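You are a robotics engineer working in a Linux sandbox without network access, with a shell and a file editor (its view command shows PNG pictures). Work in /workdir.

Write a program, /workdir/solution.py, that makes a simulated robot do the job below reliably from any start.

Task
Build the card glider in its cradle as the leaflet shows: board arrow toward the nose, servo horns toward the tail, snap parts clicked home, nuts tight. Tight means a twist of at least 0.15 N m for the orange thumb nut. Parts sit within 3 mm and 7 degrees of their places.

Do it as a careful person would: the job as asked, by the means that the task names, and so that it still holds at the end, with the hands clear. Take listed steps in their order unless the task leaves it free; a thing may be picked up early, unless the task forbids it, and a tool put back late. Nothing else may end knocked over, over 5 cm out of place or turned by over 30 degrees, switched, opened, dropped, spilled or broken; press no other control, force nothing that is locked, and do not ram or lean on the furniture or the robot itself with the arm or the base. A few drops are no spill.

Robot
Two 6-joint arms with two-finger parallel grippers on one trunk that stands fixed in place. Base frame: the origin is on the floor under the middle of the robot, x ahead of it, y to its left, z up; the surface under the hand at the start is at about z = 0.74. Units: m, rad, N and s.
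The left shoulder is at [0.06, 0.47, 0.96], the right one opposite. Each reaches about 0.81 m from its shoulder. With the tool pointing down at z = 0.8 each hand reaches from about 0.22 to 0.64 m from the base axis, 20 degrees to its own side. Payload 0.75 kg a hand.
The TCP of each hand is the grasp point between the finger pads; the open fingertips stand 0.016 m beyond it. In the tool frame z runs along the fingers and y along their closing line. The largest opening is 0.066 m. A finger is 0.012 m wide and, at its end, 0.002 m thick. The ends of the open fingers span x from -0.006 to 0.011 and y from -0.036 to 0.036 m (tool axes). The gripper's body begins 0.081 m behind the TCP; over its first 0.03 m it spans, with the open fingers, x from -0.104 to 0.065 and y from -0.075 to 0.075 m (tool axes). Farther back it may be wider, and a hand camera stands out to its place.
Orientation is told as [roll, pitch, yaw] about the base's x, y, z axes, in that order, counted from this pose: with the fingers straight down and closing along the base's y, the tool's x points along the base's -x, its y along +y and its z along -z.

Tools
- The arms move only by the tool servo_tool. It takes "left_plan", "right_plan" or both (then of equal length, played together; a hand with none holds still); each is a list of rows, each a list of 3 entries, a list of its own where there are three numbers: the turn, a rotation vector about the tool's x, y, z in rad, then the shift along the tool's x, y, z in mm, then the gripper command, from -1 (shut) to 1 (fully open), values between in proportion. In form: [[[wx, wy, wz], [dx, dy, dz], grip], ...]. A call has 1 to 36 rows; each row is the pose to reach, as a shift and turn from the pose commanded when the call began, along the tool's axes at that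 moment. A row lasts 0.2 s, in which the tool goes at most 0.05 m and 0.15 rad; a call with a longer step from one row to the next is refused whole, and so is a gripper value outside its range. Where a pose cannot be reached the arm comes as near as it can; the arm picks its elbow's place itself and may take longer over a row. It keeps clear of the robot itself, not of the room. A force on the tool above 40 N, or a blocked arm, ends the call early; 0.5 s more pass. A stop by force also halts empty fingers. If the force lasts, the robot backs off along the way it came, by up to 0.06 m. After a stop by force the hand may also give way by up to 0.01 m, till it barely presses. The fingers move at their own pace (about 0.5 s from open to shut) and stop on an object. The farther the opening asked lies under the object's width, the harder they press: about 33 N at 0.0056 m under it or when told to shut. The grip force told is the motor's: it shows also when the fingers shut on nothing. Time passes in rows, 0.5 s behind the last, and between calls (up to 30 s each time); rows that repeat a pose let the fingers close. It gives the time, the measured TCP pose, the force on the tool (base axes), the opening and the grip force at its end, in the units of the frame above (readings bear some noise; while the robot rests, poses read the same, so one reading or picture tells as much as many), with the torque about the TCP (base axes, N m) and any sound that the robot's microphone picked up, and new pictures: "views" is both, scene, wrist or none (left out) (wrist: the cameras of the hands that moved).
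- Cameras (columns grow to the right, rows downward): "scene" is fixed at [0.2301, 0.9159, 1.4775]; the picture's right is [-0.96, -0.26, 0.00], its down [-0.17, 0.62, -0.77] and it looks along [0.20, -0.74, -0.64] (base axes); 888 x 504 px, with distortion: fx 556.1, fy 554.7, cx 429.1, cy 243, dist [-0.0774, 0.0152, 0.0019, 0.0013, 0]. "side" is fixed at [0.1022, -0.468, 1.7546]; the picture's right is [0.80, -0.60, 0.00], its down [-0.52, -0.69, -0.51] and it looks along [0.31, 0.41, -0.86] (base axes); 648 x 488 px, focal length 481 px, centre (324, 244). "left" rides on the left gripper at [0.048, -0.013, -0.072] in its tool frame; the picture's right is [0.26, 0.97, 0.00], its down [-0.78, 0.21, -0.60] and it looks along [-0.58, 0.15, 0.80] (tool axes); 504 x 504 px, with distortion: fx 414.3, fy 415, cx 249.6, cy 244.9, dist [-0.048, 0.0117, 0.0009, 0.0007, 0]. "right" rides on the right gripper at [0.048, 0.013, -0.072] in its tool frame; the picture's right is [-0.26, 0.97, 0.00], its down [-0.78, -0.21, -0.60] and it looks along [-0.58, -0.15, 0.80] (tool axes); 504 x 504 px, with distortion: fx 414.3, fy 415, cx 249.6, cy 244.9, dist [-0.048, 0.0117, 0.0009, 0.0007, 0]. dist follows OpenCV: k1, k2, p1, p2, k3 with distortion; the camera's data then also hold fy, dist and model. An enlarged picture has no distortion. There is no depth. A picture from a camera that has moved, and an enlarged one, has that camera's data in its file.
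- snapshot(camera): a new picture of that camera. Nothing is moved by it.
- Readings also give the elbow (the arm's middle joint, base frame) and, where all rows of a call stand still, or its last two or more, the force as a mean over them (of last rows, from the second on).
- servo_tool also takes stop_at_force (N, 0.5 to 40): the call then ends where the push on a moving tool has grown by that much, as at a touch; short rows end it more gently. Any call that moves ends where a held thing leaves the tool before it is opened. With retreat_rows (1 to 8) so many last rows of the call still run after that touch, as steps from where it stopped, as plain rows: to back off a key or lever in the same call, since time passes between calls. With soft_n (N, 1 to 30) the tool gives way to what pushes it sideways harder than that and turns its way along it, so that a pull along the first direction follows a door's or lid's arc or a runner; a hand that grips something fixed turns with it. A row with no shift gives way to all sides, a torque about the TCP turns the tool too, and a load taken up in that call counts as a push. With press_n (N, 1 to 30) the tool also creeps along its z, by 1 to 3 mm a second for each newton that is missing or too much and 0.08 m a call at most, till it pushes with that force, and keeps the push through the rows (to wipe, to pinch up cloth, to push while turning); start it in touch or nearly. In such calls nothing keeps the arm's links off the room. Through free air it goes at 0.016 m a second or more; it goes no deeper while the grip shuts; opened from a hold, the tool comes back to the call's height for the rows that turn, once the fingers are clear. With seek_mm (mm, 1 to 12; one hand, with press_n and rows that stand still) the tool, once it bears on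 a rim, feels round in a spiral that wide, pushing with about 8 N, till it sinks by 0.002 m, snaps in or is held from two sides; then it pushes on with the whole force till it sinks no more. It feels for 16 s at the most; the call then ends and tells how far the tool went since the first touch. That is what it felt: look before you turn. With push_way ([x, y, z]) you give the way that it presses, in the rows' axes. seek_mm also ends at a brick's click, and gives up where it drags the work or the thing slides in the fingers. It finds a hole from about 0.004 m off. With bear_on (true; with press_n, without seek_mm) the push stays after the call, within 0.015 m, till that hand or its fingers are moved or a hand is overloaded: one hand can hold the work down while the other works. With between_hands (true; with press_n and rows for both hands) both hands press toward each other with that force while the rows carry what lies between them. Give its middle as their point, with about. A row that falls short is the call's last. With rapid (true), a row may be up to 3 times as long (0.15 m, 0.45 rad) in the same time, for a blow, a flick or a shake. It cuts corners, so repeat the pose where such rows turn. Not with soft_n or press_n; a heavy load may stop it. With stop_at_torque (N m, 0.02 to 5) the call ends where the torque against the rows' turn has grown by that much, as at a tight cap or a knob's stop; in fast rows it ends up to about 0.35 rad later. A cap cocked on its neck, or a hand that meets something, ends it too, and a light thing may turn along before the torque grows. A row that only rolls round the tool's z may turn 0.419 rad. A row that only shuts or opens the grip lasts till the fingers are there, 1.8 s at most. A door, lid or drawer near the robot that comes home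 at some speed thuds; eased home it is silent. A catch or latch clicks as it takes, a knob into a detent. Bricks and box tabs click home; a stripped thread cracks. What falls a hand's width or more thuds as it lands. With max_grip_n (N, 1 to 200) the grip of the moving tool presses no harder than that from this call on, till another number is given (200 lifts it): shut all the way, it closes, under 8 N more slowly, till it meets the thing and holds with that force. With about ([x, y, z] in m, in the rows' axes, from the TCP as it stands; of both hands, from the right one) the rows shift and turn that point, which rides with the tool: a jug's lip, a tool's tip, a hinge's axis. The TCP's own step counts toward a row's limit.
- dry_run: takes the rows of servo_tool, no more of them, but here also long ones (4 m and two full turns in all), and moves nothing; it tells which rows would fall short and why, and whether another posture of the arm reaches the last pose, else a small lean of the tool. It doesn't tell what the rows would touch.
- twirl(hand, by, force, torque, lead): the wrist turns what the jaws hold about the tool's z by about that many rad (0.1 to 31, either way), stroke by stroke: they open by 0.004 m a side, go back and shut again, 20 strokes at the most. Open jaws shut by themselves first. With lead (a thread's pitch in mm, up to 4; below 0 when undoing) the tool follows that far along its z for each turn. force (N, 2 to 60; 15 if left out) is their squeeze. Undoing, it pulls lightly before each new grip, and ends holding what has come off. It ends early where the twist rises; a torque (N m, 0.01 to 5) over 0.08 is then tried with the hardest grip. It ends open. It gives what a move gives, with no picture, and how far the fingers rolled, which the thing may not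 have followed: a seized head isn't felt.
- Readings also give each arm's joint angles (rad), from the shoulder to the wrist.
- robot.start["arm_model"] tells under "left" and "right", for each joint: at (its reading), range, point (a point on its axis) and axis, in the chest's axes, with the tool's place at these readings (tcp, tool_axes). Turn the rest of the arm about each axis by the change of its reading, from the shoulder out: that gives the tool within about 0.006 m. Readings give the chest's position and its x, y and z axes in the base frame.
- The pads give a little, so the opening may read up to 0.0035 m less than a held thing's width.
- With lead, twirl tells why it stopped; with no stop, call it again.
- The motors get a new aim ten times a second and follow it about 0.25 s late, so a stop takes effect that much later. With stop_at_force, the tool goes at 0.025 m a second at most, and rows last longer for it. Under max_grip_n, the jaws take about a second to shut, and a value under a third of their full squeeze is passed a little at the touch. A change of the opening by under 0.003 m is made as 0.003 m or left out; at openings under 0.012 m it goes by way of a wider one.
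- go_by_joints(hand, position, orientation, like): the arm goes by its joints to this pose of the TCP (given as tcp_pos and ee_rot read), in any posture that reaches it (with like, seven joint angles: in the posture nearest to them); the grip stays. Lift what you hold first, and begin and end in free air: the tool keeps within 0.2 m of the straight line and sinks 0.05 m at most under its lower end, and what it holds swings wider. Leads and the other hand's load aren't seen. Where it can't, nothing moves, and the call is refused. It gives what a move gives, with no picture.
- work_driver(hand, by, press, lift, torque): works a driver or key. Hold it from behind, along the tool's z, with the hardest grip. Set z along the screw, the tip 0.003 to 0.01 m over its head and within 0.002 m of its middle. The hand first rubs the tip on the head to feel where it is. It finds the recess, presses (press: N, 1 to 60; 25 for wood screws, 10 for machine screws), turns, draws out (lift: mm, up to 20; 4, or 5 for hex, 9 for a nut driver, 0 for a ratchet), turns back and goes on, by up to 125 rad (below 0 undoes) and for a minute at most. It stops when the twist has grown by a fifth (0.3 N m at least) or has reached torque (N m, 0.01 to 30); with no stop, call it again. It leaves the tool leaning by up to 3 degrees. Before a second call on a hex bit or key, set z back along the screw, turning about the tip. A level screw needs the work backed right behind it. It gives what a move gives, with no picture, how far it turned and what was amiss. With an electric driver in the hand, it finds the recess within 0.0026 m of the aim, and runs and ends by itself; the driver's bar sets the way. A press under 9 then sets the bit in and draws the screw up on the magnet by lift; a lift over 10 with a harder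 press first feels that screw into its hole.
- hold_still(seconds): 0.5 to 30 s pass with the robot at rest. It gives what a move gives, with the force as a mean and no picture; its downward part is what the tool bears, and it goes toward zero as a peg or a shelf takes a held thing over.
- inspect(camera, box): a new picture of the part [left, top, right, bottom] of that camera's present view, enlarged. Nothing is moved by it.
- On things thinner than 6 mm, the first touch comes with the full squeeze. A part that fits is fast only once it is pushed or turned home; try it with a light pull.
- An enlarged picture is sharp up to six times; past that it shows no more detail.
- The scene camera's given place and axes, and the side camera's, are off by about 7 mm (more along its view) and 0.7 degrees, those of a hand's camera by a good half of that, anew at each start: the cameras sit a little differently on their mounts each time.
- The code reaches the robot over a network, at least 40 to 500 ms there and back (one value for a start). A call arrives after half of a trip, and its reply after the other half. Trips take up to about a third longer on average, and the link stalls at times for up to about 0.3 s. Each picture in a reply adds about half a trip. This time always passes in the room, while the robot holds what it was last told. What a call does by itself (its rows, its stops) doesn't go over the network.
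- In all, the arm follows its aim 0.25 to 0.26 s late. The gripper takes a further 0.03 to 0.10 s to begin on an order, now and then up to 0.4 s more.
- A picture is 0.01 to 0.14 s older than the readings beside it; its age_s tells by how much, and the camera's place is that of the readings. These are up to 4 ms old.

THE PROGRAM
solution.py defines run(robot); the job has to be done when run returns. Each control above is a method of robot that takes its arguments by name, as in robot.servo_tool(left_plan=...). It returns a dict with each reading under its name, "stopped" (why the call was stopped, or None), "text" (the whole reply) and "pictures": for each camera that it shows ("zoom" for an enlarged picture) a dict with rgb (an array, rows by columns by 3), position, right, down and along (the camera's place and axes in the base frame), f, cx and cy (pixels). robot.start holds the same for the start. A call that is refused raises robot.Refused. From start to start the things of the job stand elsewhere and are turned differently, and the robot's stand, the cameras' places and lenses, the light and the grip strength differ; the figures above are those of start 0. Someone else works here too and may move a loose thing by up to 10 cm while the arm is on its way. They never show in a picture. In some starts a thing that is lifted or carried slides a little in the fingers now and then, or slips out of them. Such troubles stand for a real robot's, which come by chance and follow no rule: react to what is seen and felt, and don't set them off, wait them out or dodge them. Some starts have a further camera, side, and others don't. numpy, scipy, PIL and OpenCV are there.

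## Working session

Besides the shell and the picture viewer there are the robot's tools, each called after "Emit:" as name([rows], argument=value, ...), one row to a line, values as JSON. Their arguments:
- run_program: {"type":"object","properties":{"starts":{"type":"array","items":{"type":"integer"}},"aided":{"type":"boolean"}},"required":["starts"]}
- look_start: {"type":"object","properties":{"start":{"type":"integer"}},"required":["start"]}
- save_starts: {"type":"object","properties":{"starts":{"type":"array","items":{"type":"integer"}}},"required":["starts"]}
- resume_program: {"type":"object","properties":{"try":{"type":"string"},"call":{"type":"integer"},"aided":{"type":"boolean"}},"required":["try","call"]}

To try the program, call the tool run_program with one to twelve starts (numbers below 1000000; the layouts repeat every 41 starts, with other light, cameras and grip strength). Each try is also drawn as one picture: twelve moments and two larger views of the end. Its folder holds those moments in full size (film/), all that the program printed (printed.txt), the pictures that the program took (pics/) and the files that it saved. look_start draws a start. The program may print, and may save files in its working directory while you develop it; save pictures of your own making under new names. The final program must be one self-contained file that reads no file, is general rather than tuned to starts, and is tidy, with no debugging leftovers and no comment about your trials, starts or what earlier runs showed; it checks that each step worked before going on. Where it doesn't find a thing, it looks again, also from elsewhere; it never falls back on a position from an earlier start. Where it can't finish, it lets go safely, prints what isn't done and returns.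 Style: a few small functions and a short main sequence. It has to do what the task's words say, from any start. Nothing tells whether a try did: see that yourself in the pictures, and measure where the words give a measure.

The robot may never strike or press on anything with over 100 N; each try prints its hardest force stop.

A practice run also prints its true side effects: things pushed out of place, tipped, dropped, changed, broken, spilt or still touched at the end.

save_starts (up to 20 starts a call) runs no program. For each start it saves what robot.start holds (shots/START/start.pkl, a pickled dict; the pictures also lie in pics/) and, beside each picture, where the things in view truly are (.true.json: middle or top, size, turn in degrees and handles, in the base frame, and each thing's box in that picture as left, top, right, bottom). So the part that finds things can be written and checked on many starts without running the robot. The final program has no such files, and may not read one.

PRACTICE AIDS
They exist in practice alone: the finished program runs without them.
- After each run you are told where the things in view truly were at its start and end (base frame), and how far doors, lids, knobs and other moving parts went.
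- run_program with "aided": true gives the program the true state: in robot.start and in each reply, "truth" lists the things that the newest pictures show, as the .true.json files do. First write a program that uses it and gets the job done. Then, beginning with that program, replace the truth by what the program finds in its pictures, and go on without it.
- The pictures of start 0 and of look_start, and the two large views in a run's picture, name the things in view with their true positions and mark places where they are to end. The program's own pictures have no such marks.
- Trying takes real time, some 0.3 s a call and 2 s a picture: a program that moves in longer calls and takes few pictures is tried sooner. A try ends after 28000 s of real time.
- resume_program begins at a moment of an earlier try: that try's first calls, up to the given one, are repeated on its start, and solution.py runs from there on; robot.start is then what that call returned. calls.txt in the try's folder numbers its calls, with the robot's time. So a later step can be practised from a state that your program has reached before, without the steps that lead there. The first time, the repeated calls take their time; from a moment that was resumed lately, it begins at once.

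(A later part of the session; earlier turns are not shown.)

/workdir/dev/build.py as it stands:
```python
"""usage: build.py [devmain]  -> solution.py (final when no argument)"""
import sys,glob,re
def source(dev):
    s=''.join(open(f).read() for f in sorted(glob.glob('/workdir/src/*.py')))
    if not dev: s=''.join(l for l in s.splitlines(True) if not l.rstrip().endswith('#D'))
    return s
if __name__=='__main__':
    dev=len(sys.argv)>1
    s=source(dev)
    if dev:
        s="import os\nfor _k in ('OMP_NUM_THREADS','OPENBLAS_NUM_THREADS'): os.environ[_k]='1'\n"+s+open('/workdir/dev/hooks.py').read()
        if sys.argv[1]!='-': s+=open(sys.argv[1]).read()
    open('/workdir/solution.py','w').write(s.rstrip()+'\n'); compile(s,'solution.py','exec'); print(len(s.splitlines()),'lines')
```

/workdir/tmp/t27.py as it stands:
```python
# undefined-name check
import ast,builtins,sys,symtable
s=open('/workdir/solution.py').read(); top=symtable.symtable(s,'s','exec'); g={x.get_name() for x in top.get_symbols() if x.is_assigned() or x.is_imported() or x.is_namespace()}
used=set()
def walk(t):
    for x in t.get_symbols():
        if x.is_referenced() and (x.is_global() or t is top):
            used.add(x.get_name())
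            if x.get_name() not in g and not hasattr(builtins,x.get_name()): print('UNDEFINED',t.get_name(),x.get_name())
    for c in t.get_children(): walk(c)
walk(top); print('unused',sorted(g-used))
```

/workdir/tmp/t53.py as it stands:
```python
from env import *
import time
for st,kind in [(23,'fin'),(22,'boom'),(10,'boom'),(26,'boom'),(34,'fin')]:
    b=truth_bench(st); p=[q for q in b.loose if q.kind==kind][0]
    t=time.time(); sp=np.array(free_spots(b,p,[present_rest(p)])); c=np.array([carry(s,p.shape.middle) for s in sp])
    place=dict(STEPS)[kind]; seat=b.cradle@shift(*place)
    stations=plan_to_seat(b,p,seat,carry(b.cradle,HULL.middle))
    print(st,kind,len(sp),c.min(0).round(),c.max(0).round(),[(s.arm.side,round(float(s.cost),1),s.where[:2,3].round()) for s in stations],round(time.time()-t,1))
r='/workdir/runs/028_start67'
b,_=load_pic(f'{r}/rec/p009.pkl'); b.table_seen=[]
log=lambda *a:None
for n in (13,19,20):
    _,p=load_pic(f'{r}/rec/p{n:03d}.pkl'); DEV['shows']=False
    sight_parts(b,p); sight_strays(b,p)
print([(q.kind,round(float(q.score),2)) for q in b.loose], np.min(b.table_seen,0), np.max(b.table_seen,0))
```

```bash
cd /workdir; timeout 500 dev/py tmp/t53.py; python dev/build.py - ; python tmp/t27.py
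```

```text
23 fin 1015 [ 245. -329.  746.] [628. 618. 777.] [('left', 0.2, array([273., 495.])), ('left', 0.2, array([512., 478.])), ('left', 1.6, array([512., 478.])), ('left', 7.9, array([410., 440.]))] 8.4
22 boom 76 [ 270. -380.  762.] [611. 581. 762.] [('left', 0.0, array([531., 444.])), ('left', 0.3, array([460., 330.]))] 1.8
10 boom 106 [ 250. -441.  762.] [611. 540. 762.] [('left', 0.0, array([449., 304.])), ('left', 0.5, array([410.,  80.]))] 0.4
26 boom 278 [ 263. -451.  754.] [620. 605. 766.] [('left', 0.7, array([284., 456.])), ('left', 7.5, array([484., 604.])), ('left', 0.0, array([490., 601.])), ('left', 0.3, array([460., 230.]))] 3.1
34 fin 1142 [ 245. -429.  746.] [628. 618. 777.] [('left', 1.0, array([361., 413.])), ('left', 2.3, array([452., 602.])), ('left', 0.0, array([452., 600.])), ('left', 0.5, array([410., 340.]))] 6.9
  36 p014     0s   blob blue [378.42 439.22] 2740.41 [('battery', 0.64)]
  36 p014     0s   blob orange [348.48 335.3 ] 3396.52 [('nose', 0.71)]
  36 p014     0s   blob white [443.08 460.62] 2372.16 [('boom', 0.21), ('left wing', 0.78), ('right wing', 0.39)]
  49 p020     0s   blob orange [114.52 343.68] 976.10 [('fin', 0.73), ('nut', 0.3)]
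  49 p020     0s   blob white [ 85.77 132.08] 110.28 [('board', 0.0), ('servo', 0.33)]
  49 p020     0s   blob white [198.75 162.41] 4492.05 [('boom', 0.59)]
  49 p020     0s   blob white [307.6  292.03] 1100.96 [('right wing', 0.31), ('tailplane', 0.8)]
  49 p020     0s   blob white [168.96 415.73] 456.13 [('right wing', 0.0), ('tailplane', 0.0)]
  49 p020     0s   blob white [103.76 401.2 ] 37.54 [('board', 0.0), ('servo', 0.27)]
  49 p020     0s   blob white [ 95.95 417.39] 91.89 [('board', 0.0), ('servo', 0.28)]
  49 p020     0s   blob white [150.74 459.18] 1125.06 [('right wing', 0.0), ('tailplane', 0.0)]
  49 p020     0s   blob white [226.06 440.12] 25.15 [('servo', 0.24)]
  49 p020     0s   blob white [222.73 464.08] 231.63 [('tailplane', 0.0), ('board', 0.0)]
  49 p020     0s   blob black [159.46 447.71] 1188.35 [('hatch', 0.56)]
  49 p020     0s   stray right wing [423.65 241.73] 878.27 290.70 0.00
  49 p020     0s   stray right wing [168.96 415.73] 456.13 6.41 0.15
  49 p020     0s   stray right wing [150.74 459.18] 1125.06 4.02 0.00
  49 p020     0s   stray right wing [222.73 464.08] 231.63 5.48 0.00
  49 p020     0s   stray board [ 81.74 135.25] 151.56 0 0.00
  49 p020     0s   stray board [236.73 142.22] 76.98 0 0.00
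  49 p020     0s   stray board [266.86 148.94] 81.20 0 0.00
  49 p020     0s   stray board [103.76 401.2 ] 37.54 4.32 0.00
  49 p020     0s   stray board [ 95.95 417.39] 91.89 5.28 0.00
  49 p020     0s   stray board [226.06 440.12] 25.15 0 0.00
  49 p020     0s   stray board [222.73 464.08] 231.63 5.48 0.35
  49 p020     0s   stray servo [ 81.74 135.25] 151.56 0 0.30
  49 p020     0s   stray servo [236.73 142.22] 76.98 0 0.31
  49 p020     0s   stray servo [266.86 148.94] 81.20 0 0.34
  49 p020     0s   stray servo [103.76 401.2 ] 37.54 4.32 0.36
  49 p020     0s   stray servo [ 95.95 417.39] 91.89 5.28 0.33
  49 p020     0s   stray servo [226.06 440.12] 25.15 0 0.34
  49 p020     0s   stray servo [222.73 464.08] 231.63 5.48 0.36
  51 p021     0s   blob white [375.86  89.13] 6460.44 [('boom', 0.59)]
  51 p021     0s   blob white [238.21 273.86] 159.02 [('board', 0.0), ('servo', 0.64)]
  51 p021     0s   blob white [290.84 279.45] 135.68 [('board', 0.0), ('servo', 0.38)]
  51 p021     0s   blob white [312.77 292.29] 72.19 [('board', 0.0), ('servo', 0.62)]
  51 p021     0s   blob white [198.11 316.88] 138.96 [('board', 0.0), ('servo', 0.62)]
  51 p021     0s   blob white [ 42.81 324.99] 144.04 [('board', 0.0), ('servo', 0.35)]
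  51 p021     0s   blob white [208.59 330.62] 150.79 [('board', 0.0), ('servo', 0.63)]
  51 p021     0s   blob white [331.7  425.61] 156.71 [('board', 0.68), ('servo', 0.36)]
  51 p021     0s   stray right wing [283.03 152.1 ] 269.14 0 0.27
  51 p021     0s   stray right wing [460.44 270.19] 2659.51 299.02 0.00
  51 p021     0s   stray right wing [480.56 394.74] 238.93 319.25 0.00
  51 p021     0s   stray servo [433.87  19.46] 141.29 0 0.30
  51 p021     0s   stray servo [404.08  37.81] 123.27 0 0.36
  51 p021     0s   stray servo [ 42.22 324.37] 160.53 0 0.45
  51 p021     0s   stray servo [480.56 394.74] 238.93 319.25 0.00
[('battery', 0.64), ('nose', 0.71), ('left wing', 0.78), ('fin', 0.73), ('boom', 0.59), ('tailplane', 0.8), ('hatch', 0.56), ('servo', 0.64), ('servo', 0.62), ('servo', 0.63), ('board', 0.68)] [ 241.95 -507.28  740.  ] [757.71 724.57 740.  ]
2177 lines
unused ['load_pic', 'load_trace', 'resume']
```

```bash
cd /workdir; cat src/01_math.py src/02_shape.py src/03_kit.py
```

```text
"""Builds the card glider: finds the kit with the hand cameras, then fits its parts in the leaflet's order."""
import itertools
from functools import cached_property, lru_cache, partial

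import cv2
import numpy as np
from numpy.linalg import inv, norm
from scipy.optimize import least_squares
from scipy.spatial import ConvexHull
from scipy.spatial.transform import Rotation

# ---------------------------------------------------------------- poses (mm, rad)

DEG = np.pi / 180
TABLE_Z, FAR = 740.0, 1e5


class Trouble(Exception):
    """A step did not work out."""


def turn(vector):
    return cv2.Rodrigues(np.array(vector, float))[0]


def pose(place=(0, 0, 0), axes=np.eye(3)):
    matrix = np.eye(4)
    matrix[:3, :3], matrix[:3, 3] = axes, place
    return matrix


def shift(x=0.0, y=0.0, z=0.0):
    return pose((x, y, z))


def spin(x=0.0, y=0.0, z=0.0):
    return pose(axes=turn((x, y, z)))


def nudge(six):
    """The pose for a shift (first three numbers) and a rotation vector (last three)."""
    return pose(six[:3], turn(six[3:]))


def gap(start, end):
    """The six numbers with which start @ nudge(...) gives end."""
    step = inv(start) @ end
    return np.r_[step[:3, 3], Rotation.from_matrix(step[:3, :3]).as_rotvec()]


def carry(matrix, points):
    return np.asarray(points, float) @ matrix[:3, :3].T + matrix[:3, 3]


def apart(start, end, point):
    """How a point that rides along shifts from one pose to another, and the turn, in the room's axes."""
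    return np.r_[carry(end, point) - carry(start, point), Rotation.from_matrix(end[:3, :3] @ start[:3, :3].T).as_rotvec()]


def unit(vectors):
    return vectors / np.maximum(norm(vectors, axis=-1, keepdims=True), 1e-9)


def doubt(mm, degrees, frame=np.eye(4)):
    """Covariance of a nudge whose spread is given along and about the axes of `frame`."""
    root = np.kron(np.eye(2), frame[:3, :3])
    root[:3, 3:] = np.cross(frame[:3, 3], frame[:3, :3].T).T
    root = root * np.r_[np.ones(3) * mm, np.ones(3) * np.array(degrees) * DEG]
    return root @ root.T


# ---------------------------------------------------------------- shapes made of coloured convex solids

# Each colour as seen against the table: log brightness, log red/green, log blue/green, then their spreads.
TINTS = {
    'table': (-0.1, 0.0, 0.0, 0.4, 0.05, 0.035),
    'white': (0.45, 0.28, 0.16, 0.35, 0.06, 0.045),
    'paper': (0.4, 0.3, 0.11, 0.45, 0.06, 0.06),
    'wood': (0.2, 0.44, -0.15, 0.35, 0.06, 0.07),
    'card': (0.15, 0.46, -0.09, 0.25, 0.07, 0.05),
    'orange': (-0.05, 0.86, -0.46, 0.4, 0.16, 0.25),
    'red': (-0.3, 1.25, 0.1, 0.55, 0.3, 0.12),
    'blue': (-0.45, -0.25, 0.7, 0.4, 0.27, 0.17),
    'black': (-1.15, 0.27, 0.1, 0.4, 0.11, 0.11),
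    'pcb': (0.15, 0.01, -0.06, 0.25, 0.07, 0.05),
    'grey': (-0.4, 0.16, 0.06, 0.38, 0.06, 0.05),
    'glass': (-0.05, 0.18, 0.13, 0.3, 0.06, 0.04),
    'hole': (-0.5, 0.3, 0.0, 0.7, 0.45, 0.35),
    'silver': (0.0, 0.26, 0.14, 0.6, 0.06, 0.05)}
COLOUR = {name: number for number, name in enumerate(TINTS)}
TINT, TINT_SPREAD = np.hsplit(np.array(list(TINTS.values())), 2)
LOG_RGB = TINT @ np.array([[3, 3, 3], [2, -1, -1], [-1, -1, 2]]) / 3


def box(x, y, z):
    return np.array(list(itertools.product(x, y, z)), float)


def both(half, middle=0.0):
    return middle - half, middle + half


def slab(outline, z):
    return np.array([(x, y, level) for x, y in outline for level in z], float)


def round_solid(x, y, *rings, sides=12):
    """A solid of revolution about an upright axis, from (radius, height) rings."""
    angles = np.arange(sides) * 2 * np.pi / sides
    return np.array([(x + r * np.cos(a), y + r * np.sin(a), z) for r, z in rings for a in angles])


def spot(x, y, radius, z):
    return round_solid(x, y, (radius, z - 0.01), (radius, z + 0.01))


def peg(x, y, radius, foot, top):
    return round_solid(x, y, (radius, foot), (radius, top - radius), (radius / 2, top))


def bevelled(x, y, z, foot, top):
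    """A box with its lower and upper edges cut back."""
    ends = [box((x[0] + cut, x[1] - cut), (y[0] + cut, y[1] - cut), (level,)) for cut, level in zip((foot, top), z)]
    return np.vstack([box(x, y, (z[0] + foot, z[1] - top)), *ends])


def walls(x, y, inner_x, inner_y, z):
    return [box((x[0], inner_x[0]), y, z), box((inner_x[1], x[1]), y, z),
            box(inner_x, (y[0], inner_y[0]), z), box(inner_x, (inner_y[1], y[1]), z)]


def mirrored(*solids):
    return [solid * (1, side, 1) for solid in solids for side in (1, -1)]


class Shape:
    """Coloured convex solids, with the planes that bound them and the edges between these."""

    def __init__(self, **solids_by_colour):
        self.by_colour = solids_by_colour
        self.solids = [solid for group in solids_by_colour.values() for solid in group]
        colours = [COLOUR[name] for name, group in solids_by_colour.items() for _ in group]
        self.corners = np.vstack(self.solids)
        planes, edges, first, offset = [], [], [], 0
        for solid in self.solids:
            hull = ConvexHull(solid)
            face = np.argmax(hull.equations[:, :3] @ hull.equations[:, :3].T > 0.99999, axis=1)
            kept, face = np.unique(face, return_inverse=True)
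            first.append(len(planes))
            for i, j in zip(*np.nonzero(face[hull.neighbors] > face[:, None])):
                ends = np.delete(hull.simplices[i], j) + offset
                edges.append([*ends, face[i] + first[-1], face[hull.neighbors[i, j]] + first[-1]])
            planes += list(hull.equations[kept])
            offset += len(solid)
        self.planes, self.edges = np.array(planes), np.array(edges)
        self.first, self.last = np.array(first), np.array(first[1:] + [len(planes)])
        self.colours = np.repeat(colours, self.last - self.first)
        self.centres = np.array([solid.mean(0) for solid in self.solids])
        self.radii = np.array([norm(solid - solid.mean(0), axis=1).max() for solid in self.solids])
        self.middle = (self.corners.min(0) + self.corners.max(0)) / 2
        self.half = self.corners.max(0) - self.middle
        self.radius = norm(self.corners - self.middle, axis=1).max()

    def hit(self, eye, rays):
        """For unit rays from eye: the distance to the shape (inf for a miss) and the plane met."""
        distance, plane = np.full(len(rays), np.inf), np.zeros(len(rays), int)
        height, toward = self.planes[:, :3] @ eye + self.planes[:, 3], self.centres - eye
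        aimed = (toward @ rays.T) ** 2 > ((toward ** 2).sum(1) - self.radii ** 2)[:, None]
        for solid in np.flatnonzero(aimed.any(1)):
            start, end, near = self.first[solid], self.last[solid], np.flatnonzero(aimed[solid])
            slope = self.planes[start:end, :3] @ rays[near].T + 1e-12
            reach = -height[start:end, None] / slope
            entry = np.where(slope < 0, reach, -np.inf)
            inside, leave = entry.max(0), np.where(slope > 0, reach, np.inf).min(0)
            met = (inside < leave) & (inside > 0) & (inside < distance[near])
            distance[near[met]], plane[near[met]] = inside[met], start + entry[:, met].argmax(0)
        return distance, plane

    def clearance(self, points):
        """About how far each point lies outside the shape."""
        result = (abs(points - self.middle) - self.half).max(1)
        near = np.flatnonzero(result < 40)
        if len(near):
            heights = self.planes[:, :3] @ points[near].T + self.planes[:, 3:]
            nearest = np.min([heights[start:end].max(0) for start, end in zip(self.first, self.last)], axis=0)
            result[near] = np.maximum(result[near], nearest)
        return result

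    def skin(self, spacing):
        """Points about evenly spread over the surfaces of the solids."""
        points = []
        for triangle in np.vstack([solid[ConvexHull(solid).simplices] for solid in self.solids]):
            n = int(np.ptp(triangle, axis=0).max() / spacing) + 1
            points.append(np.array([(i, j, n - i - j) for i in range(n + 1) for j in range(n + 1 - i)]) @ triangle / n)
        points = np.vstack([self.corners, *points])
        return points[np.unique(np.floor(points / spacing), axis=0, return_index=True)[1]]

    @cached_property
    def points(self):
        return np.vstack([self.corners, self.skin(8)])

    @cached_property
    def outline(self):
        return self.skin(20)

    @cached_property
    def balance(self):
        """The centre of mass, if all is equally dense."""
        faces = [solid[ConvexHull(solid).simplices] - solid.mean(0) for solid in self.solids]
        middles = np.vstack([centre + face.sum(1) / 4 for centre, face in zip(self.centres, faces)])
        return np.average(middles, axis=0, weights=abs(np.linalg.det(np.vstack(faces))))

    def poise(self, where):
        """How high the centre of mass is above the lowest corner."""
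        return carry(where, self.balance)[2] - carry(where, self.corners)[:, 2].min()

    def edge_samples(self, eye, spacing):
        """Edge numbers and fractions along them, for the creases and outlines that face the eye."""
        facing = self.planes[:, :3] @ eye + self.planes[:, 3] > 0
        a, b = self.edges[:, 2], self.edges[:, 3]
        sharp = (self.planes[a, :3] * self.planes[b, :3]).sum(1) < 0.75
        length = norm(self.corners[self.edges[:, 0]] - self.corners[self.edges[:, 1]], axis=1)
        shown = (facing[a] != facing[b]) | (sharp & facing[a])
        counts = np.where(shown & (length > 0.5), np.ceil(length / spacing), 0).astype(int)
        edge = np.repeat(np.arange(len(counts)), counts)
        return edge, (np.arange(len(edge)) - np.repeat(np.cumsum(counts) - counts, counts) + 0.5) / counts[edge]


def joined(things):
    """One shape made of (shape, pose) pairs."""
    solids = {name: [carry(where, solid) for shape, where in things for solid in shape.by_colour.get(name, ())] for name in TINTS}
    return Shape(**solids)


def trace(things, eye, rays):
    """Distance, colour number and surface normal of what each ray meets among (shape, pose) pairs."""
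    distance, colour = np.full(len(rays), FAR), np.zeros(len(rays), int)
    normal = np.tile((0.0, 0.0, 1.0), (len(rays), 1))
    for shape, where in things:
        reach, plane = shape.hit(carry(inv(where), eye), rays @ where[:3, :3])
        met = reach < distance
        distance[met], colour[met] = reach[met], shape.colours[plane[met]]
        normal[met] = shape.planes[plane[met], :3] @ where[:3, :3].T
    return distance, colour, normal


def clearance(things, points):
    """About how far each point lies from the nearest of these things, up to 100 mm."""
    result, middle, radius = np.full(len(points), 100.0), (points.min(0) + points.max(0)) / 2, norm(np.ptp(points, axis=0))
    for shape, where in things:
        if norm(carry(where, shape.middle) - middle) < shape.radius + radius / 2 + 60:
            result = np.minimum(result, shape.clearance((points - where[:3, 3]) @ where[:3, :3]))
    return result


# ---------------------------------------------------------------- the kit (x to the nose, z up, origin underneath)


def card_panel(root, tip):
    """A swept card and its black leading edge, from (trailing x, leading x, y) at root and tip."""
    (back_a, front_a, a), (back_b, front_b, b) = root, tip
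    border = [(front_a - 9, a), (front_b - 9, b)]
    return slab([(back_a, a), (back_b, b), *border], (0, 3)), slab([(front_a, a), (front_b, b), *border], (0, 3))


def wing(side):
    card, edge = (solid * (1, side, 1) for solid in card_panel((-51, 43, 14), (-41, 1, 124)))
    return Shape(white=[box(both(30), both(14), (0, 10))], hole=[spot(x, 0, 3.7, 10) for x in (15, -18)],
                 card=[card], black=[edge])


def nose_section(x, half, foot, top, cut):
    return np.vstack([box((x,), both(half), (foot + 2, top - cut)), box((x,), both(half - cut), (top,)),
                      box((x,), both(half - 2), (foot,))])


def hatch_rim(ends):
    """One side of the clear lid, cut back so that the lip shows through it."""
    return np.vstack([slab(ends, (5, 7)), slab(ends - 3.4 * np.sign(ends), (5,))])


TAIL_CARD, TAIL_EDGE = card_panel((-32, 24, 11), (-32, -6, 75))
SHAPES = {
    'board': Shape(
        pcb=[box(both(20), both(29), (0, 1.6))], hole=[spot(0, y, 3.2, 1.6) for y in (23, -23)],
        black=[box(x, both(24), (1.6, 10.5)) for x in ((15, 20), (-20, -15))] + [box((-12, -1), (5, 16), (1.6, 3))],
        white=[box((-11, 1), (-8, -2), (1.6, 1.62)), slab([(1, -13), (1, 3), (13, -5)], (1.6, 1.62))]),
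    'receiver': Shape(red=[bevelled(both(10), both(17), (0, 20), 1.5, 0.8)]),
    'battery': Shape(blue=[bevelled(both(15), both(30), (0, 22), 1.5, 1.5)]),
    'boom': Shape(
        white=[box(both(84.5), both(14), (0, 22)), *[peg(x, 0, 3, 22, 44) for x in (-72.5, -46.5)]],
        hole=[*[box(both(14.4, x), both(6.9), both(0.01, 22)) for x in (-10.5, 33.5)],
              *[box(both(7.3, 69.5), both(7.3), both(0.01, z)) for z in (0, 22)]]),
    'servo': Shape(
        grey=[bevelled(both(14), both(6.5), (0, 27), 1, 0), box(both(19), both(6.5), (19, 21)),
              round_solid(-7.5, 0, (6.2, 27), (6.2, 31))],
        white=[round_solid(-7.5, 0, (3.6, 31), (3.6, 35)), box((-21, -7.5), both(2.5), (33, 34.5))],
        silver=[box(both(10), both(6.51), (5.5, 15.5))]),
    'tailplane': Shape(white=[box(both(22), both(11), (0, 10))], hole=[spot(x, 0, 3.5, 10) for x in (13, -13)],
                       card=mirrored(TAIL_CARD), black=mirrored(TAIL_EDGE)),
    'fin': Shape(orange=[box(both(22), both(9), (0, 14))], hole=[spot(x, 0, 3.8, 0) for x in (13, -13)],
                 card=[np.vstack([box((-22, 22), both(1.5), (14,)), box((-26, -6), both(1.5), (72,))])]),
    'left wing': wing(1),
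    'right wing': wing(-1),
    'nut': Shape(orange=[round_solid(0, 0, (12, 6), (12, 18), sides=20), round_solid(0, 0, (7, 0), (7, 6))],
                 hole=[spot(0, 0, 3.3, 18)]),
    'hatch': Shape(
        glass=[*mirrored(hatch_rim([(85, 42), (-85, 42)])), *[hatch_rim([(x, 42), (x, -42)]) for x in (85, -85)],
               box(both(78.6), both(35.6), (0, 0.05))],
        grey=[*mirrored(box(both(70), (35.6, 38.6), (0, 5))),
              *[box(both(1.5, x), both(30), (0, 5)) for x in (80.1, -80.1)]],
        black=[box(both(22), both(7), (7, 22.5))]),
    'nose': Shape(orange=[np.vstack([nose_section(-29.5, 28, 0, 24, 4), nose_section(-4.5, 28, 0, 24, 4),
                                     nose_section(15.5, 19, 0.2, 19, 4), nose_section(29.5, 7, 2, 12, 3.5)])])}
HULL = Shape(
    white=[*walls(both(85), both(42), both(82), both(39), (22, 53)), box(both(85), both(42), (22, 24.5)),
           *walls(both(18.4, 48), both(33.4), both(15.6, 48), both(30.6), (24.5, 31)),
           *walls(both(13.4, -54), both(20.4), both(10.6, -54), both(17.6), (24.5, 31)),
           *[box(both(14.5, x), both(14), (22, 29)) for x in (99.5, -99.5)],
           *[box(both(7, x), both(7), (29, 43.3)) for x in (101, -101)],
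           *mirrored(box((-20, 12), (19.1, 26.9), (24.5, 33)), peg(-4, 23, 2.35, 33, 40.3),
                     box((-12, 48), (42, 72), (32.6, 43)), peg(0, 58, 3, 43, 57.3),
                     *walls((-64, -26), (42, 68), both(14.35, -45), both(6.85, 57), (29.5, 51.2)),
                     box((-64, -26), (42, 68), (29.5, 32)))],
    silver=mirrored(round_solid(33, 58, (3, 43), (3, 63.8), (2, 65.3))))
STAND = Shape(
    black=[solid * (end, 1, 1) for end in (1, -1)
           for solid in mirrored(box((85.3, 93), (31, 42), (8, 26.5)), box((68, 84), (42, 51), (8, 26.5)))],
    wood=[box((-262, 118), both(54), (0, 8)), box((-5, 35), both(150), (0, 8)), box((-83, 105), both(27), (8, 22)),
          box((-246, -207), both(12), (8, 29)), *mirrored(box((-5, 35), (132.3, 148), (8, 42.8)))])
CRADLE = Shape(**HULL.by_colour, **STAND.by_colour)
LEAFLET = Shape(paper=[np.vstack([box((0, 3), both(210), (4,)), box((152, 155), both(210), (268,))]),
                       box((0, 190), both(210), (0, 4))])
PLATFORM = Shape(black=[box((-200, 176), both(590), (780, 838)),
                        *mirrored(round_solid(60, 470, (85, 838), (85, 1000)))])
HAND_BODY = Shape(black=[box((-25, 32), both(76), (-112, -81)), box((-106, -20), both(32), (-160, -98)),
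                         box((38, 68), both(26), (-92, -60)), box(both(45), both(45), (-245, -112))])
FINGER_SECTIONS = [(-1.4, 8.6, 0, 1.8, 16), (-14.7, 16.3, 3.7, 18.4, -22.1), (-22.3, 22.5, 5.8, 24.6, -44),
                   (-25, 27, 6, 24, -52), (-19, 19, 7, 24, -81)]
TIP = shift(3.6, 0, 16)
WIDEST = 66.0
# The leaflet's order: what goes where in the cradle.
STEPS = [
    ('board', (-4, 0, 33)), ('receiver', (-54, 0, 24.5)), ('battery', (48, 0, 24.5)), ('boom', (-170.5, 0, 29)),
    ('servo', (-45, 57, 32.2)), ('servo', (-45, -57, 32.2)), ('servo', (-137, 0, 32)), ('servo', (-181, 0, 32)),
    ('tailplane', (-230, 0, 51)), ('fin', (-230, 0, 61)), ('left wing', (18, 58, 43)), ('right wing', (18, -58, 43)),
    ('nut', (33, 58, 53)), ('nut', (33, -58, 53)), ('hatch', (0, 0, 48)), ('nose', (115, 0, 29))]


def shadow(steps):
    """The room between the parts of these steps and the table."""
    seated = [SHAPES[kind].corners + place for kind, place in steps]
    return Shape(glass=[np.vstack([corners, corners * (1, 1, 0)]) for corners in seated])


def finger(opening, sections=FINGER_SECTIONS):
    rings = [box((x0, x1), (opening / 2 + inner, opening / 2 + outer), (z,)) for x0, x1, inner, outer, z in sections]
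    return list(map(np.vstack, zip(rings, rings[1:])))


@lru_cache(None)
def hand_points(opening):
    """Points on the hand, and the room that each should keep."""
    end, rest = Shape(black=finger(opening)[:1]), Shape(black=finger(opening)[1:])
    points = np.vstack([*mirrored(end.corners, end.skin(3.5), rest.skin(9)), HAND_BODY.corners, HAND_BODY.skin(20)])
    return points, 0.8 + 0.07 * (TIP[2, 3] - points[:, 2])
```

```bash
cd /workdir; cat src/04_see.py src/05_arm.py
```

```text
# ---------------------------------------------------------------- fitting shapes to pictures


def pixel_grid(low, high, step):
    return np.stack(np.meshgrid(*(np.arange(a, b + 1, step) for a, b in zip(low, high))), -1)


class Picture:
    """A hand camera's picture; `where` is the camera's pose and `hand` are the fingers before it."""

    def __init__(self, data, arm):
        self.smooth = cv2.GaussianBlur(np.asarray(data['rgb'], np.float32), (0, 0), 0.7)
        self.size = np.array(self.smooth.shape[1::-1])
        self.focal = np.array([data['f'], data.get('fy', data['f'])])
        self.centre = np.array([data['cx'], data['cy']])
        self.dist = np.array(data.get('dist', np.zeros(5)), float)
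        self.arm, self.joints, self.fingers = arm, arm.joints, Shape(black=mirrored(*finger(arm.opening)))
        self.locate()

    def locate(self):
        self.tool, self.where = self.arm.tool_at(self.joints), self.arm.camera_at(self.joints)
        self.eye, self.hand = self.where[:3, 3], [(self.fingers, self.tool)]

    def bend(self, flat):
        k1, k2, p1, p2, _ = self.dist
        square = np.minimum(flat ** 2 @ (1, 1), 2.5)[..., None]
        return flat * (1 + k1 * square + k2 * square ** 2 + 2 * (flat @ (p2, p1))[..., None]) + square * (p2, p1)

    def pixels(self, points):
        local = carry(inv(self.where), points)
        return self.bend(local[..., :2] / np.maximum(local[..., 2:], 1)) * self.focal + self.centre

    def index(self, points):
        """The rows and columns at which these points are seen, or the nearest ones on the picture's border."""
        return tuple(np.clip(np.rint(self.pixels(points)).astype(int), 0, self.size - 1).T[::-1])

    def rays(self, pixels):
        flat = seen = (np.asarray(pixels, float) - self.centre) / self.focal
        for _ in range(3):
            flat = flat + seen - self.bend(flat)
        return unit(np.insert(flat, 2, 1, axis=-1)) @ self.where[:3, :3].T

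    def on_level(self, pixels, z):
        rays = self.rays(pixels)
        return self.eye + rays * (z - self.eye[2]) / np.minimum(rays[..., 2:], -0.01)

    def shows(self, pixels):
        return ((pixels > 3) & (pixels < self.size - 4)).all(-1)

    def expected(self, things):
        """For each pixel, the distance and the colour number of the nearest of these things."""
        grid = pixel_grid((2, 2), self.size - 1, 4)
        return [cv2.resize(np.float32(values).reshape(grid.shape[:2]), tuple(self.size), interpolation=cv2.INTER_NEAREST)
                for values in trace(things, self.eye, self.rays(grid.reshape(-1, 2)))[:2]]

    def depths(self, things):
        """How far the view is free of these things in and close to each pixel."""
        return np.pad(cv2.erode(self.expected(things)[0], np.ones((9, 9)))[1:-1, 1:-1], 1)

    @cached_property
    def likeness(self):
        """For each colour, how surely each pixel has it rather than the table's or a better fitting one."""
        red, green, blue = np.moveaxis(np.log(self.smooth + 6), 2, 0)
        light, warm, cool = (red + green + blue) / 3, red - green, blue - green
        tint = np.dstack([light, warm, cool])
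        table = (warm + cool < -0.25) & (warm < -0.08) & (cool < 0.03) & (light > 3.7)
        if table.mean() > 0.2 or self.arm.table_tint is None:
            self.arm.table_tint = np.median(tint[table], axis=0)
        tint -= self.arm.table_tint
        density = np.array([np.exp(-0.5 * (tint - middle) ** 2 @ spread ** -2) / spread.prod()
                            for middle, spread in zip(np.float32(TINT), np.float32(TINT_SPREAD))])
        rival = np.array([density[1:].max(0) / 4] + [density[0] + density.max(0) / 8] * (len(TINT) - 1))
        return density / (density + rival + 0.5)

    @cached_property
    def table_outline(self):
        """The corners, in pixels, of as much of the table as the picture shows."""
        bare = cv2.findNonZero(cv2.erode(np.uint8(self.likeness[0] > 0.6), np.ones((5, 5))))
        return np.zeros((0, 2), np.int32) if bare is None else cv2.convexHull(bare)[:, 0]


def match(picture, shape, where, reach, depths):
    """Slides the shape over the picture by up to `reach` mm: how well its colours agree at best, and where."""
    middle = carry(where, shape.middle)
    distance = norm(middle - picture.eye)
    scale = picture.focal[0] / distance
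    step = max(1, int(scale * shape.radius / 18))
    most = min(int(reach * scale / step), 20) * step
    outline = np.clip(picture.pixels(carry(where, shape.corners)), -150, picture.size + 150).astype(int)
    low, high = outline.min(0) - 3 * step, outline.max(0) + 3 * step
    grid, field = pixel_grid(low, high, step), pixel_grid(low - most, high + most, step).astype(np.float32)
    colour = trace([(shape, where)], picture.eye, picture.rays(grid.reshape(-1, 2)))[1].reshape(grid.shape[:2])
    near = (cv2.dilate(np.uint8(colour > 0), np.ones((5, 5))) > 0) & (colour != COLOUR['hole'])
    if not near.any():
        return 0.0, where
    free, agreement, weights, shown = cv2.remap(depths, field, None, cv2.INTER_NEAREST), 0, 0, 0
    for tint in np.unique(colour[near]):
        members, seen = np.float32(near & (colour == tint)), np.float32(free > distance if tint else free >= FAR)
        agreed = cv2.remap(picture.likeness[tint], field, None, cv2.INTER_NEAREST) * seen
        agreed, counted = (cv2.matchTemplate(values, members, cv2.TM_CCORR) for values in (agreed, seen))
        weight = np.sqrt(members.sum())
        agreement += weight * np.log((np.maximum(agreed, 0) + 0.3) / (counted + 1))
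        weights, shown = weights + weight, shown + counted
    score = np.exp(agreement / weights) * np.minimum(shown / near.sum() / 0.6, 1)
    lag = np.array(np.unravel_index(score.argmax(), score.shape))[::-1] * step - most
    return float(score.max()), pose(picture.on_level(picture.pixels(middle) + lag, middle[2]) - middle) @ where


def matches(picture, shape, guesses, reach, depths):
    """The match for each guessed pose, best first."""
    return sorted((match(picture, shape, where, reach, depths) for where in guesses), key=lambda found: -found[0])


class Edges:
    """The visible edge points of a shape in a picture, and the edges that the picture has across each of them."""

    def __init__(self, picture, shape, where, others, span):
        self.picture, self.span, eye = picture, span, picture.eye
        scale = norm(carry(where, shape.middle) - eye) / picture.focal[0]
        edge, fraction = shape.edge_samples(carry(inv(where), eye), min(5 * scale, shape.radius / 12))
        start, end = shape.corners[shape.edges[edge, 0]], shape.corners[shape.edges[edge, 1]]
        local = start + fraction[:, None] * (end - start)
        inside = picture.shows(picture.pixels(carry(where, local)))
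        local, along = local[inside], (end - start)[inside] @ where[:3, :3].T
        points = carry(where, local)
        across = unit(np.cross(points - eye, along))
        (far_a, colour_a, normal_a), (far_b, colour_b, normal_b) = (
            trace([(shape, where), *others], eye, unit(points + side * across - eye)) for side in (0.04, -0.04))
        differ = (colour_a != colour_b) | (abs(far_a - far_b) > 2) | ((normal_a * normal_b).sum(1) < 0.9)
        keep = differ & (np.minimum(far_a, far_b) > norm(points - eye, axis=1) - 0.6)
        self.local, self.at = local[keep], picture.pixels(points[keep])
        self.across = unit(picture.pixels(points[keep] + 0.1 * across[keep]) - self.at)
        self.contrast = LOG_RGB[colour_a[keep]] - LOG_RGB[colour_b[keep]]
        self.slopes = np.stack([self.offsets(where @ nudge(step)) for step in np.eye(6) * 1e-4], 1) * 1e4

    def offsets(self, where):
        return ((self.picture.pixels(carry(where, self.local)) - self.at) * self.across).sum(1)

    def response(self):
        line = self.at[:, None] + np.arange(-self.span - 1, self.span + 2)[None, :, None] * self.across[:, None]
        along = self.across[:, None, ::-1] * (1, -1)
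        profile = sum(cv2.remap(self.picture.smooth, (line + side * along).astype(np.float32), None,
                                cv2.INTER_LINEAR, borderMode=cv2.BORDER_REPLICATE) for side in (-1.5, 0, 1.5)) / 3
        change = profile[:, 2:] - profile[:, :-2]
        level = np.sqrt(profile[:, self.span + 1].mean(-1, keepdims=True) + 30)
        expected = (change * unit(self.contrast)[:, None]).sum(-1)
        distinct = norm(self.contrast, axis=1, keepdims=True) > 1.0
        return np.where(distinct, np.maximum(expected, 0), norm(change, axis=-1)) / level

    def peaks(self):
        """Offsets and weights (0 to 1) of the strongest edges across each point."""
        response = self.response()
        left, middle, right = response[:, :-2], response[:, 1:-1], response[:, 2:]
        weight = np.where((middle > left) & (middle >= right), middle ** 2 / (middle ** 2 + 1.0), 0)
        fine = 0.5 * (left - right) / np.minimum(left - 2 * middle + right, -1e-6)
        offset = np.arange(1 - self.span, self.span, dtype=np.float32) + np.clip(fine, -0.5, 0.5)
        best = np.argsort(-weight, axis=1)[:, :6]
        return (np.take_along_axis(np.float32(values), best, 1) for values in (offset, weight))


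def best_nudge(edges, middle, spread):
    """The nudge that lays most edge points on found edges, with its score and information matrix."""
    (offset, weight), slopes, span, stiffness = edges.peaks(), edges.slopes, edges.span, inv(spread)
    guesses = np.zeros((1, 6))
    if span > 6:
        drawn = np.random.default_rng(0).normal(size=(1500, 6)) @ np.linalg.cholesky(spread).T + middle
        lags = np.arange(-span, span + 1)
        table = (weight[..., None] * np.exp(-0.5 * ((offset[..., None] - lags) / (span / 7)) ** 2)).max(1)
        index = np.clip(np.rint(drawn @ slopes.T).astype(int) + span, 0, 2 * span)
        guesses = np.vstack([guesses, drawn[np.argsort(-table[np.arange(len(table)), index].sum(1))[:24]]])
    for width in np.geomspace(max(span / 6, 1.0), 0.7, 7):
        pull = weight * np.exp(np.float32(-0.5 / width ** 2) * (offset - np.float32(guesses @ slopes.T)[..., None]) ** 2)
        aim, pull = offset[np.arange(len(offset)), pull.argmax(2)], pull.max(2)
        weighted = slopes.T * pull[:, None] / (1.5 * width) ** 2
        information = weighted @ slopes
        guesses = np.linalg.solve(information + stiffness,
                                  weighted @ aim[..., None] + (stiffness @ middle)[:, None])[..., 0]
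    away = guesses - middle
    best = np.argmax(pull.sum(1) - ((away @ stiffness) * away).sum(1))
    return guesses[best], pull[best].mean(), information[best]


class Fit:
    """The pose of a shape, near a guess, that agrees best with the edges in a picture."""

    def __init__(self, picture, shape, guess, spread, others, spans=(14, 7, 4)):
        self.where = guess
        for span in spans:
            edges = Edges(picture, shape, self.where, others, span)
            self.count, self.extent = len(edges.at), len(np.unique(edges.at // 4, axis=0))
            if self.count < 15:
                self.score = 0.0
                return
            step, self.score, information = best_nudge(edges, gap(self.where, guess), spread)
            self.where = self.where @ nudge(step)
        self.spread = inv(information + inv(doubt(50, 30)))


def best_fit(fits):
    return max(fits, key=lambda fit: fit.score)


# ---------------------------------------------------------------- the arms

UPPER_ARM, FOREARM, HAND, ELBOW_OFFSET = 305.9, 300.0, 199.7, 0.1974
DOWN = spin(y=np.pi)
JOINT_LOW = np.array([-2.6, -1.6, 0.65, -1.7, 0.29, -2.95])
JOINT_HIGH = np.array([2.6, 1.205, 2.85, 1.7, 2.1, 2.95])
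# How far (rad) friction keeps each joint behind its aim, and how far the weight of each link bends it.
FRICTION = np.array([2.5, 14, 6, 3, 3, 3]) / 1000
SAG = np.array([[0, 20, 0, 0, 0, 0], [0, 5, 9.5, 0, 0, 0], [0, 0, 3, 0, 3, 0]]) / 1000
STIFFNESS = np.array([75, 265, 227, 30, 100, 10]) * 1000.0
# Spread of an arm's errors: joint offsets, sag under gravity, and the seat of its camera.
ARM_ERRORS = np.r_[np.array([1.5, 1, 1, 3.5, 1.5, 3.5, 0.4, 0.4, 0.5, 0.5]) * DEG, 2.5, 2.5, 5, np.full(3, 0.4 * DEG)]


def forward(shoulder, joints):
    heading, lift, elbow, twist, pitch, roll = joints
    return (pose(shoulder) @ spin(z=heading) @ spin(y=lift + ELBOW_OFFSET) @ shift(z=UPPER_ARM)
            @ spin(y=elbow - ELBOW_OFFSET) @ spin(z=twist) @ shift(z=FOREARM) @ spin(y=pitch)
            @ spin(z=roll) @ shift(z=HAND))


def inverse(shoulder, tools):
    """Joint angles (elbow up, wrist bent down) for tool poses; a far pose leaves the elbow straight."""
    x, y, z = (tools[..., :3, 3] - HAND * tools[..., :3, 2] - shoulder).T
    heading = np.arctan2(y, x)
    bend = np.arccos(np.minimum((x * x + y * y + z * z - UPPER_ARM ** 2 - FOREARM ** 2) / (2 * UPPER_ARM * FOREARM), 1))
    lean = np.arctan2(np.hypot(x, y), z) - np.arctan2(FOREARM * np.sin(bend), UPPER_ARM + FOREARM * np.cos(bend))
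    a, b, c = (tools[..., row, :3].T for row in range(3))
    a, b = np.cos(heading) * a + np.sin(heading) * b, np.cos(heading) * b - np.sin(heading) * a
    a, c = np.cos(lean + bend) * a - np.sin(lean + bend) * c, np.sin(lean + bend) * a + np.cos(lean + bend) * c
    return np.array([heading, lean - ELBOW_OFFSET, bend + ELBOW_OFFSET, np.arctan2(b[2], a[2]),
                     np.arctan2(np.hypot(a[2], b[2]), c[2]), np.arctan2(c[1], -c[0])]).T


def leverage(joints):
    """How far upper arm, forearm and hand stand out sideways, as shares of their lengths."""
    _, lift, elbow, _, pitch, _ = joints.T
    return np.sin([lift + ELBOW_OFFSET, lift + elbow, lift + elbow + pitch])


def idle_aim(joints):
    """The aims at which the motors just bear the arm's weight at these angles."""
    return joints - leverage(joints) @ SAG


class Calibration:
    """A Kalman filter over the cradle's place (x, y, heading) and the errors of both arms."""

    def __init__(self):
        self.reset()

    def reset(self):
        self.state = np.r_[440.0, 50.0, -np.pi / 2, np.zeros(2 * len(ARM_ERRORS))]
        self.spread = np.diag(np.r_[80, 130, 5 * DEG, ARM_ERRORS, ARM_ERRORS] ** 2)

    def cradle(self):
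        return shift(*self.state[:2], TABLE_Z) @ spin(z=self.state[2])

    def slopes(self, predict):
        """How the pose that predict() gives moves with each number of the state."""
        state, here, columns = self.state, predict(), []
        for self.state in state + np.eye(len(state)) * 1e-4:
            columns.append(gap(here, predict()) * 1e4)
        self.state = state
        return np.array(columns).T

    def doubt(self, predict):
        slopes = self.slopes(predict)
        return slopes @ self.spread @ slopes.T

    def learn(self, predict, measured, spread):
        """Takes in a measurement of the pose that predict() gives, unless it is far from believable."""
        before = self.state
        for _ in range(3):
            slopes = self.slopes(predict)
            surprise = gap(predict(), measured) + slopes @ (self.state - before)
            weight = inv(slopes @ self.spread @ slopes.T + spread)
            gain = self.spread @ slopes.T @ weight
            self.state = before + gain @ surprise
        if surprise @ weight @ surprise > 60:
            self.state = before
            return False
        self.spread = self.spread - gain @ slopes @ self.spread
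        self.spread = (self.spread + self.spread.T) / 2
        return True


class Arm:
    """One arm. `joints` are as read, `aim` as commanded; poses of the tool are true ones."""

    def __init__(self, robot, side, calibration):
        self.robot, self.side, self.calibration = robot, side, calibration
        self.sign = 1 if side == 'left' else -1
        self.shoulder = np.array([60.0, 470.0 * self.sign, 960.0])
        self.errors = np.arange(len(ARM_ERRORS)) + 3 + len(ARM_ERRORS) * (side == 'right')
        self.read(robot.start)
        camera = robot.start['pictures'][side]
        axes = Rotation.from_matrix(np.array([camera['right'], camera['down'], camera['along']]).T).as_matrix()
        self.seat = inv(forward(self.shoulder, self.joints)) @ pose(1000 * np.array(camera['position']), axes)
        self.held, self.held_width, self.grasp, self.in_hand = None, 0.0, None, None
        self.grip, self.table_tint, self.tried = WIDEST, None, []
        self.parked, self.snapped, self.halted = False, False, False
        self.resync()

    def read(self, reply):
        axes = Rotation.from_euler('xyz', reply[self.side + '_ee_rot']).as_matrix()
        self.joints = inverse(self.shoulder, pose(1000 * np.array(reply[self.side + '_tcp_pos']), axes) @ DOWN)
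        self.opening, self.lift = 1000 * reply[self.side + '_gripper_width'], reply[self.side + '_force'][2]
        self.torque, self.posture = np.array(reply[self.side + '_ft_torque']), reply[self.side + '_joint angles']
        return reply

    def offsets(self, joints):
        errors, (upper, fore, hand) = self.calibration.state[self.errors], leverage(joints)
        sag = np.array([errors[6] * upper + errors[7] * fore, errors[8] * fore, errors[9] * hand])
        return errors[:6] + sag.T @ np.eye(6)[[1, 2, 4]]

    def tool_at(self, joints):
        return forward(self.shoulder, joints + self.offsets(joints))

    def mount(self):
        return self.seat @ nudge(self.calibration.state[self.errors][10:])

    def camera_at(self, joints):
        return self.tool_at(joints) @ self.mount()

    @property
    def tool(self):
        return self.tool_at(self.joints)

    def joints_for(self, tool):
        joints = inverse(self.shoulder, tool)
        return joints - self.offsets(joints - self.offsets(joints))

    def strain(self, tools):
        """How awkward poses are for the arm: 0 if easy, infinite if out of its range."""
        joints = self.joints_for(tools)
        slack = np.minimum(joints - JOINT_LOW, JOINT_HIGH - joints)
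        strain = 3 * (np.maximum(1 - slack / (0.3, 0.2, 0.45, 0.6, 0.38, 0.3), 0) ** 2).sum(-1)
        return np.where(slack.min(-1) < 0, np.inf, strain)

    def play(self, aims, views='none', **options):
        """One call of the servo through these joint aims."""
        start = forward(self.shoulder, self.aim)
        steps = [gap(start, forward(self.shoulder, aim)) for aim in aims]
        rows = [[step[3:].tolist(), step[:3].tolist(), float(2 * self.grip / WIDEST - 1)] for step in steps]
        reply = self.read(self.robot.servo_tool(**{self.side + '_plan': rows}, views=views, **options))
        self.aim, self.halted = aims[-1], bool(reply['stopped']) or 'as far as the arm can' in reply['text']
        self.snapped |= any(line.startswith('heard') and 'snap' in line for line in reply['text'].splitlines())
        if self.halted:
            self.resync()
        if self.held and self.opening < self.held_width - 4:
            kind, self.held, self.held_width = self.held.kind, self.held if self.opening > 2 else None, self.opening
            raise Trouble(f'the {kind} slipped in the fingers')
        return reply

    def follow(self, path, pace=1.0):
        """Goes through the joint angles of `path`, aiming ahead of each joint that moves."""
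        aims, last = [self.aim], self.joints
        for joints in path:
            moving, lead = abs(joints - last) > 0.0005, np.sign(joints - last) * FRICTION
            start = np.where(moving, idle_aim(last) + lead, aims[-1])
            if norm(joints - last) < 0.15 and norm(start - aims[-1]) > 0.002:
                aims += self.between(aims[-1], start, 1.0)
            aims += self.between(aims[-1], np.where(moving, idle_aim(joints) + lead, start), pace)
            last = joints
        for first in range(1, len(aims), 18):
            self.play(aims[first:first + 18] + aims[-1:] * (first + 18 >= len(aims)))
            if self.halted:
                raise Trouble(f'the {self.side} arm was stopped on its way')

    def between(self, start, end, pace):
        """Joint aims from start to end in steps that one row may take."""
        count = 1
        while True:
            aims = np.linspace(start, end, count + 1)
            poses = [forward(self.shoulder, aim) for aim in aims]
            worst = max(max(norm(step[:3]) / 46, norm(step[3:]) / 0.14) for step in map(gap, poses, poses[1:])) / pace
            if worst <= 1:
                return list(aims[1:])
            count = max(count + 1, int(count * worst))

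    def line(self, goal):
        """Joint angles along the straight way to a tool pose."""
        start = self.tool
        step = gap(start, goal)
        count = int(max(norm(step[:3]) / 25, norm(step[3:]) / 0.1)) + 1
        return [self.joints_for(start @ nudge(step * (i + 1) / count)) for i in range(count)]

    def slopes(self, point):
        """How a point of the tool shifts and how the tool turns with each joint, in the room's axes."""
        here = self.tool
        return np.array([apart(here, self.tool_at(self.joints + step), point) for step in np.eye(6) * 1e-5]).T * 1e5

    def step_for(self, wanted, point):
        """A small joint step: down by the shoulder, sideways by waist and wrist, which stick least."""
        slopes, step = self.slopes(point), np.zeros(6)
        step[1] = wanted[2] / slopes[2, 1]
        weights, free = np.array([1, 1, 0, 30, 30, 50]), [0, 3, 4, 5]
        rows = slopes[:, free] * weights[:, None]
        step[free] = np.linalg.solve(rows.T @ rows + np.diag(np.array([100, 5, 5, 5]) ** 2),
                                     rows.T @ ((wanted - slopes @ step) * weights))
        return step

    def move(self, aim, pace=0.15, rests=3):
        return self.play(self.between(self.aim, aim, pace) + [aim] * rests)

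    def trim(self, goal, point, sink=0.0):
        """Halves the sideways miss of a point of the tool, and lowers it by `sink`."""
        wanted = apart(self.tool, goal, point) / 2
        wanted[2] = -sink
        return self.move(self.aim + self.step_for(wanted, point))

    def press(self, point, force):
        """Bears down with a point of the tool, with about this many newtons, and in no other way."""
        return self.move(idle_aim(self.joints) - self.slopes(point)[2] * (force + 4) / STIFFNESS)

    def wiggle(self, size):
        """Circles with the wrist, ever wider up to `size` rad and back, and rocks about the tool's axis."""
        phase = np.arange(1, 33)[:, None] * np.pi / 4
        width = 0.004 + size * np.minimum(phase / (6 * np.pi), 1)
        wrist = np.hstack([np.cos(phase), np.sin(phase), np.sin(0.6 * phase)]) * width
        return self.play([*(self.aim + np.pad(wrist, ((0, 0), (3, 0)))), self.aim, self.aim])

    def relax(self):
        """Takes all push off the joints."""
        return self.move(idle_aim(self.joints), 0.4, 1)

    def resync(self):
        """Commands the arm to stay where it is, so that its aim is known again."""
        self.aim = idle_aim(self.joints)
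        wanted = forward(self.shoulder, self.aim) @ inv(DOWN)
        self.read(self.robot.go_by_joints(
            hand=self.side, position=(wanted[:3, 3] / 1000).tolist(), like=list(self.posture),
            orientation=Rotation.from_matrix(wanted[:3, :3]).as_euler('xyz').tolist()))

    def set_grip(self, opening, **options):
        self.grip = min(opening, WIDEST)
        return self.play([self.aim] * 2, **options)

    def look(self):
        return Picture(self.play([self.aim], views='wrist')['pictures'][self.side], self)
```

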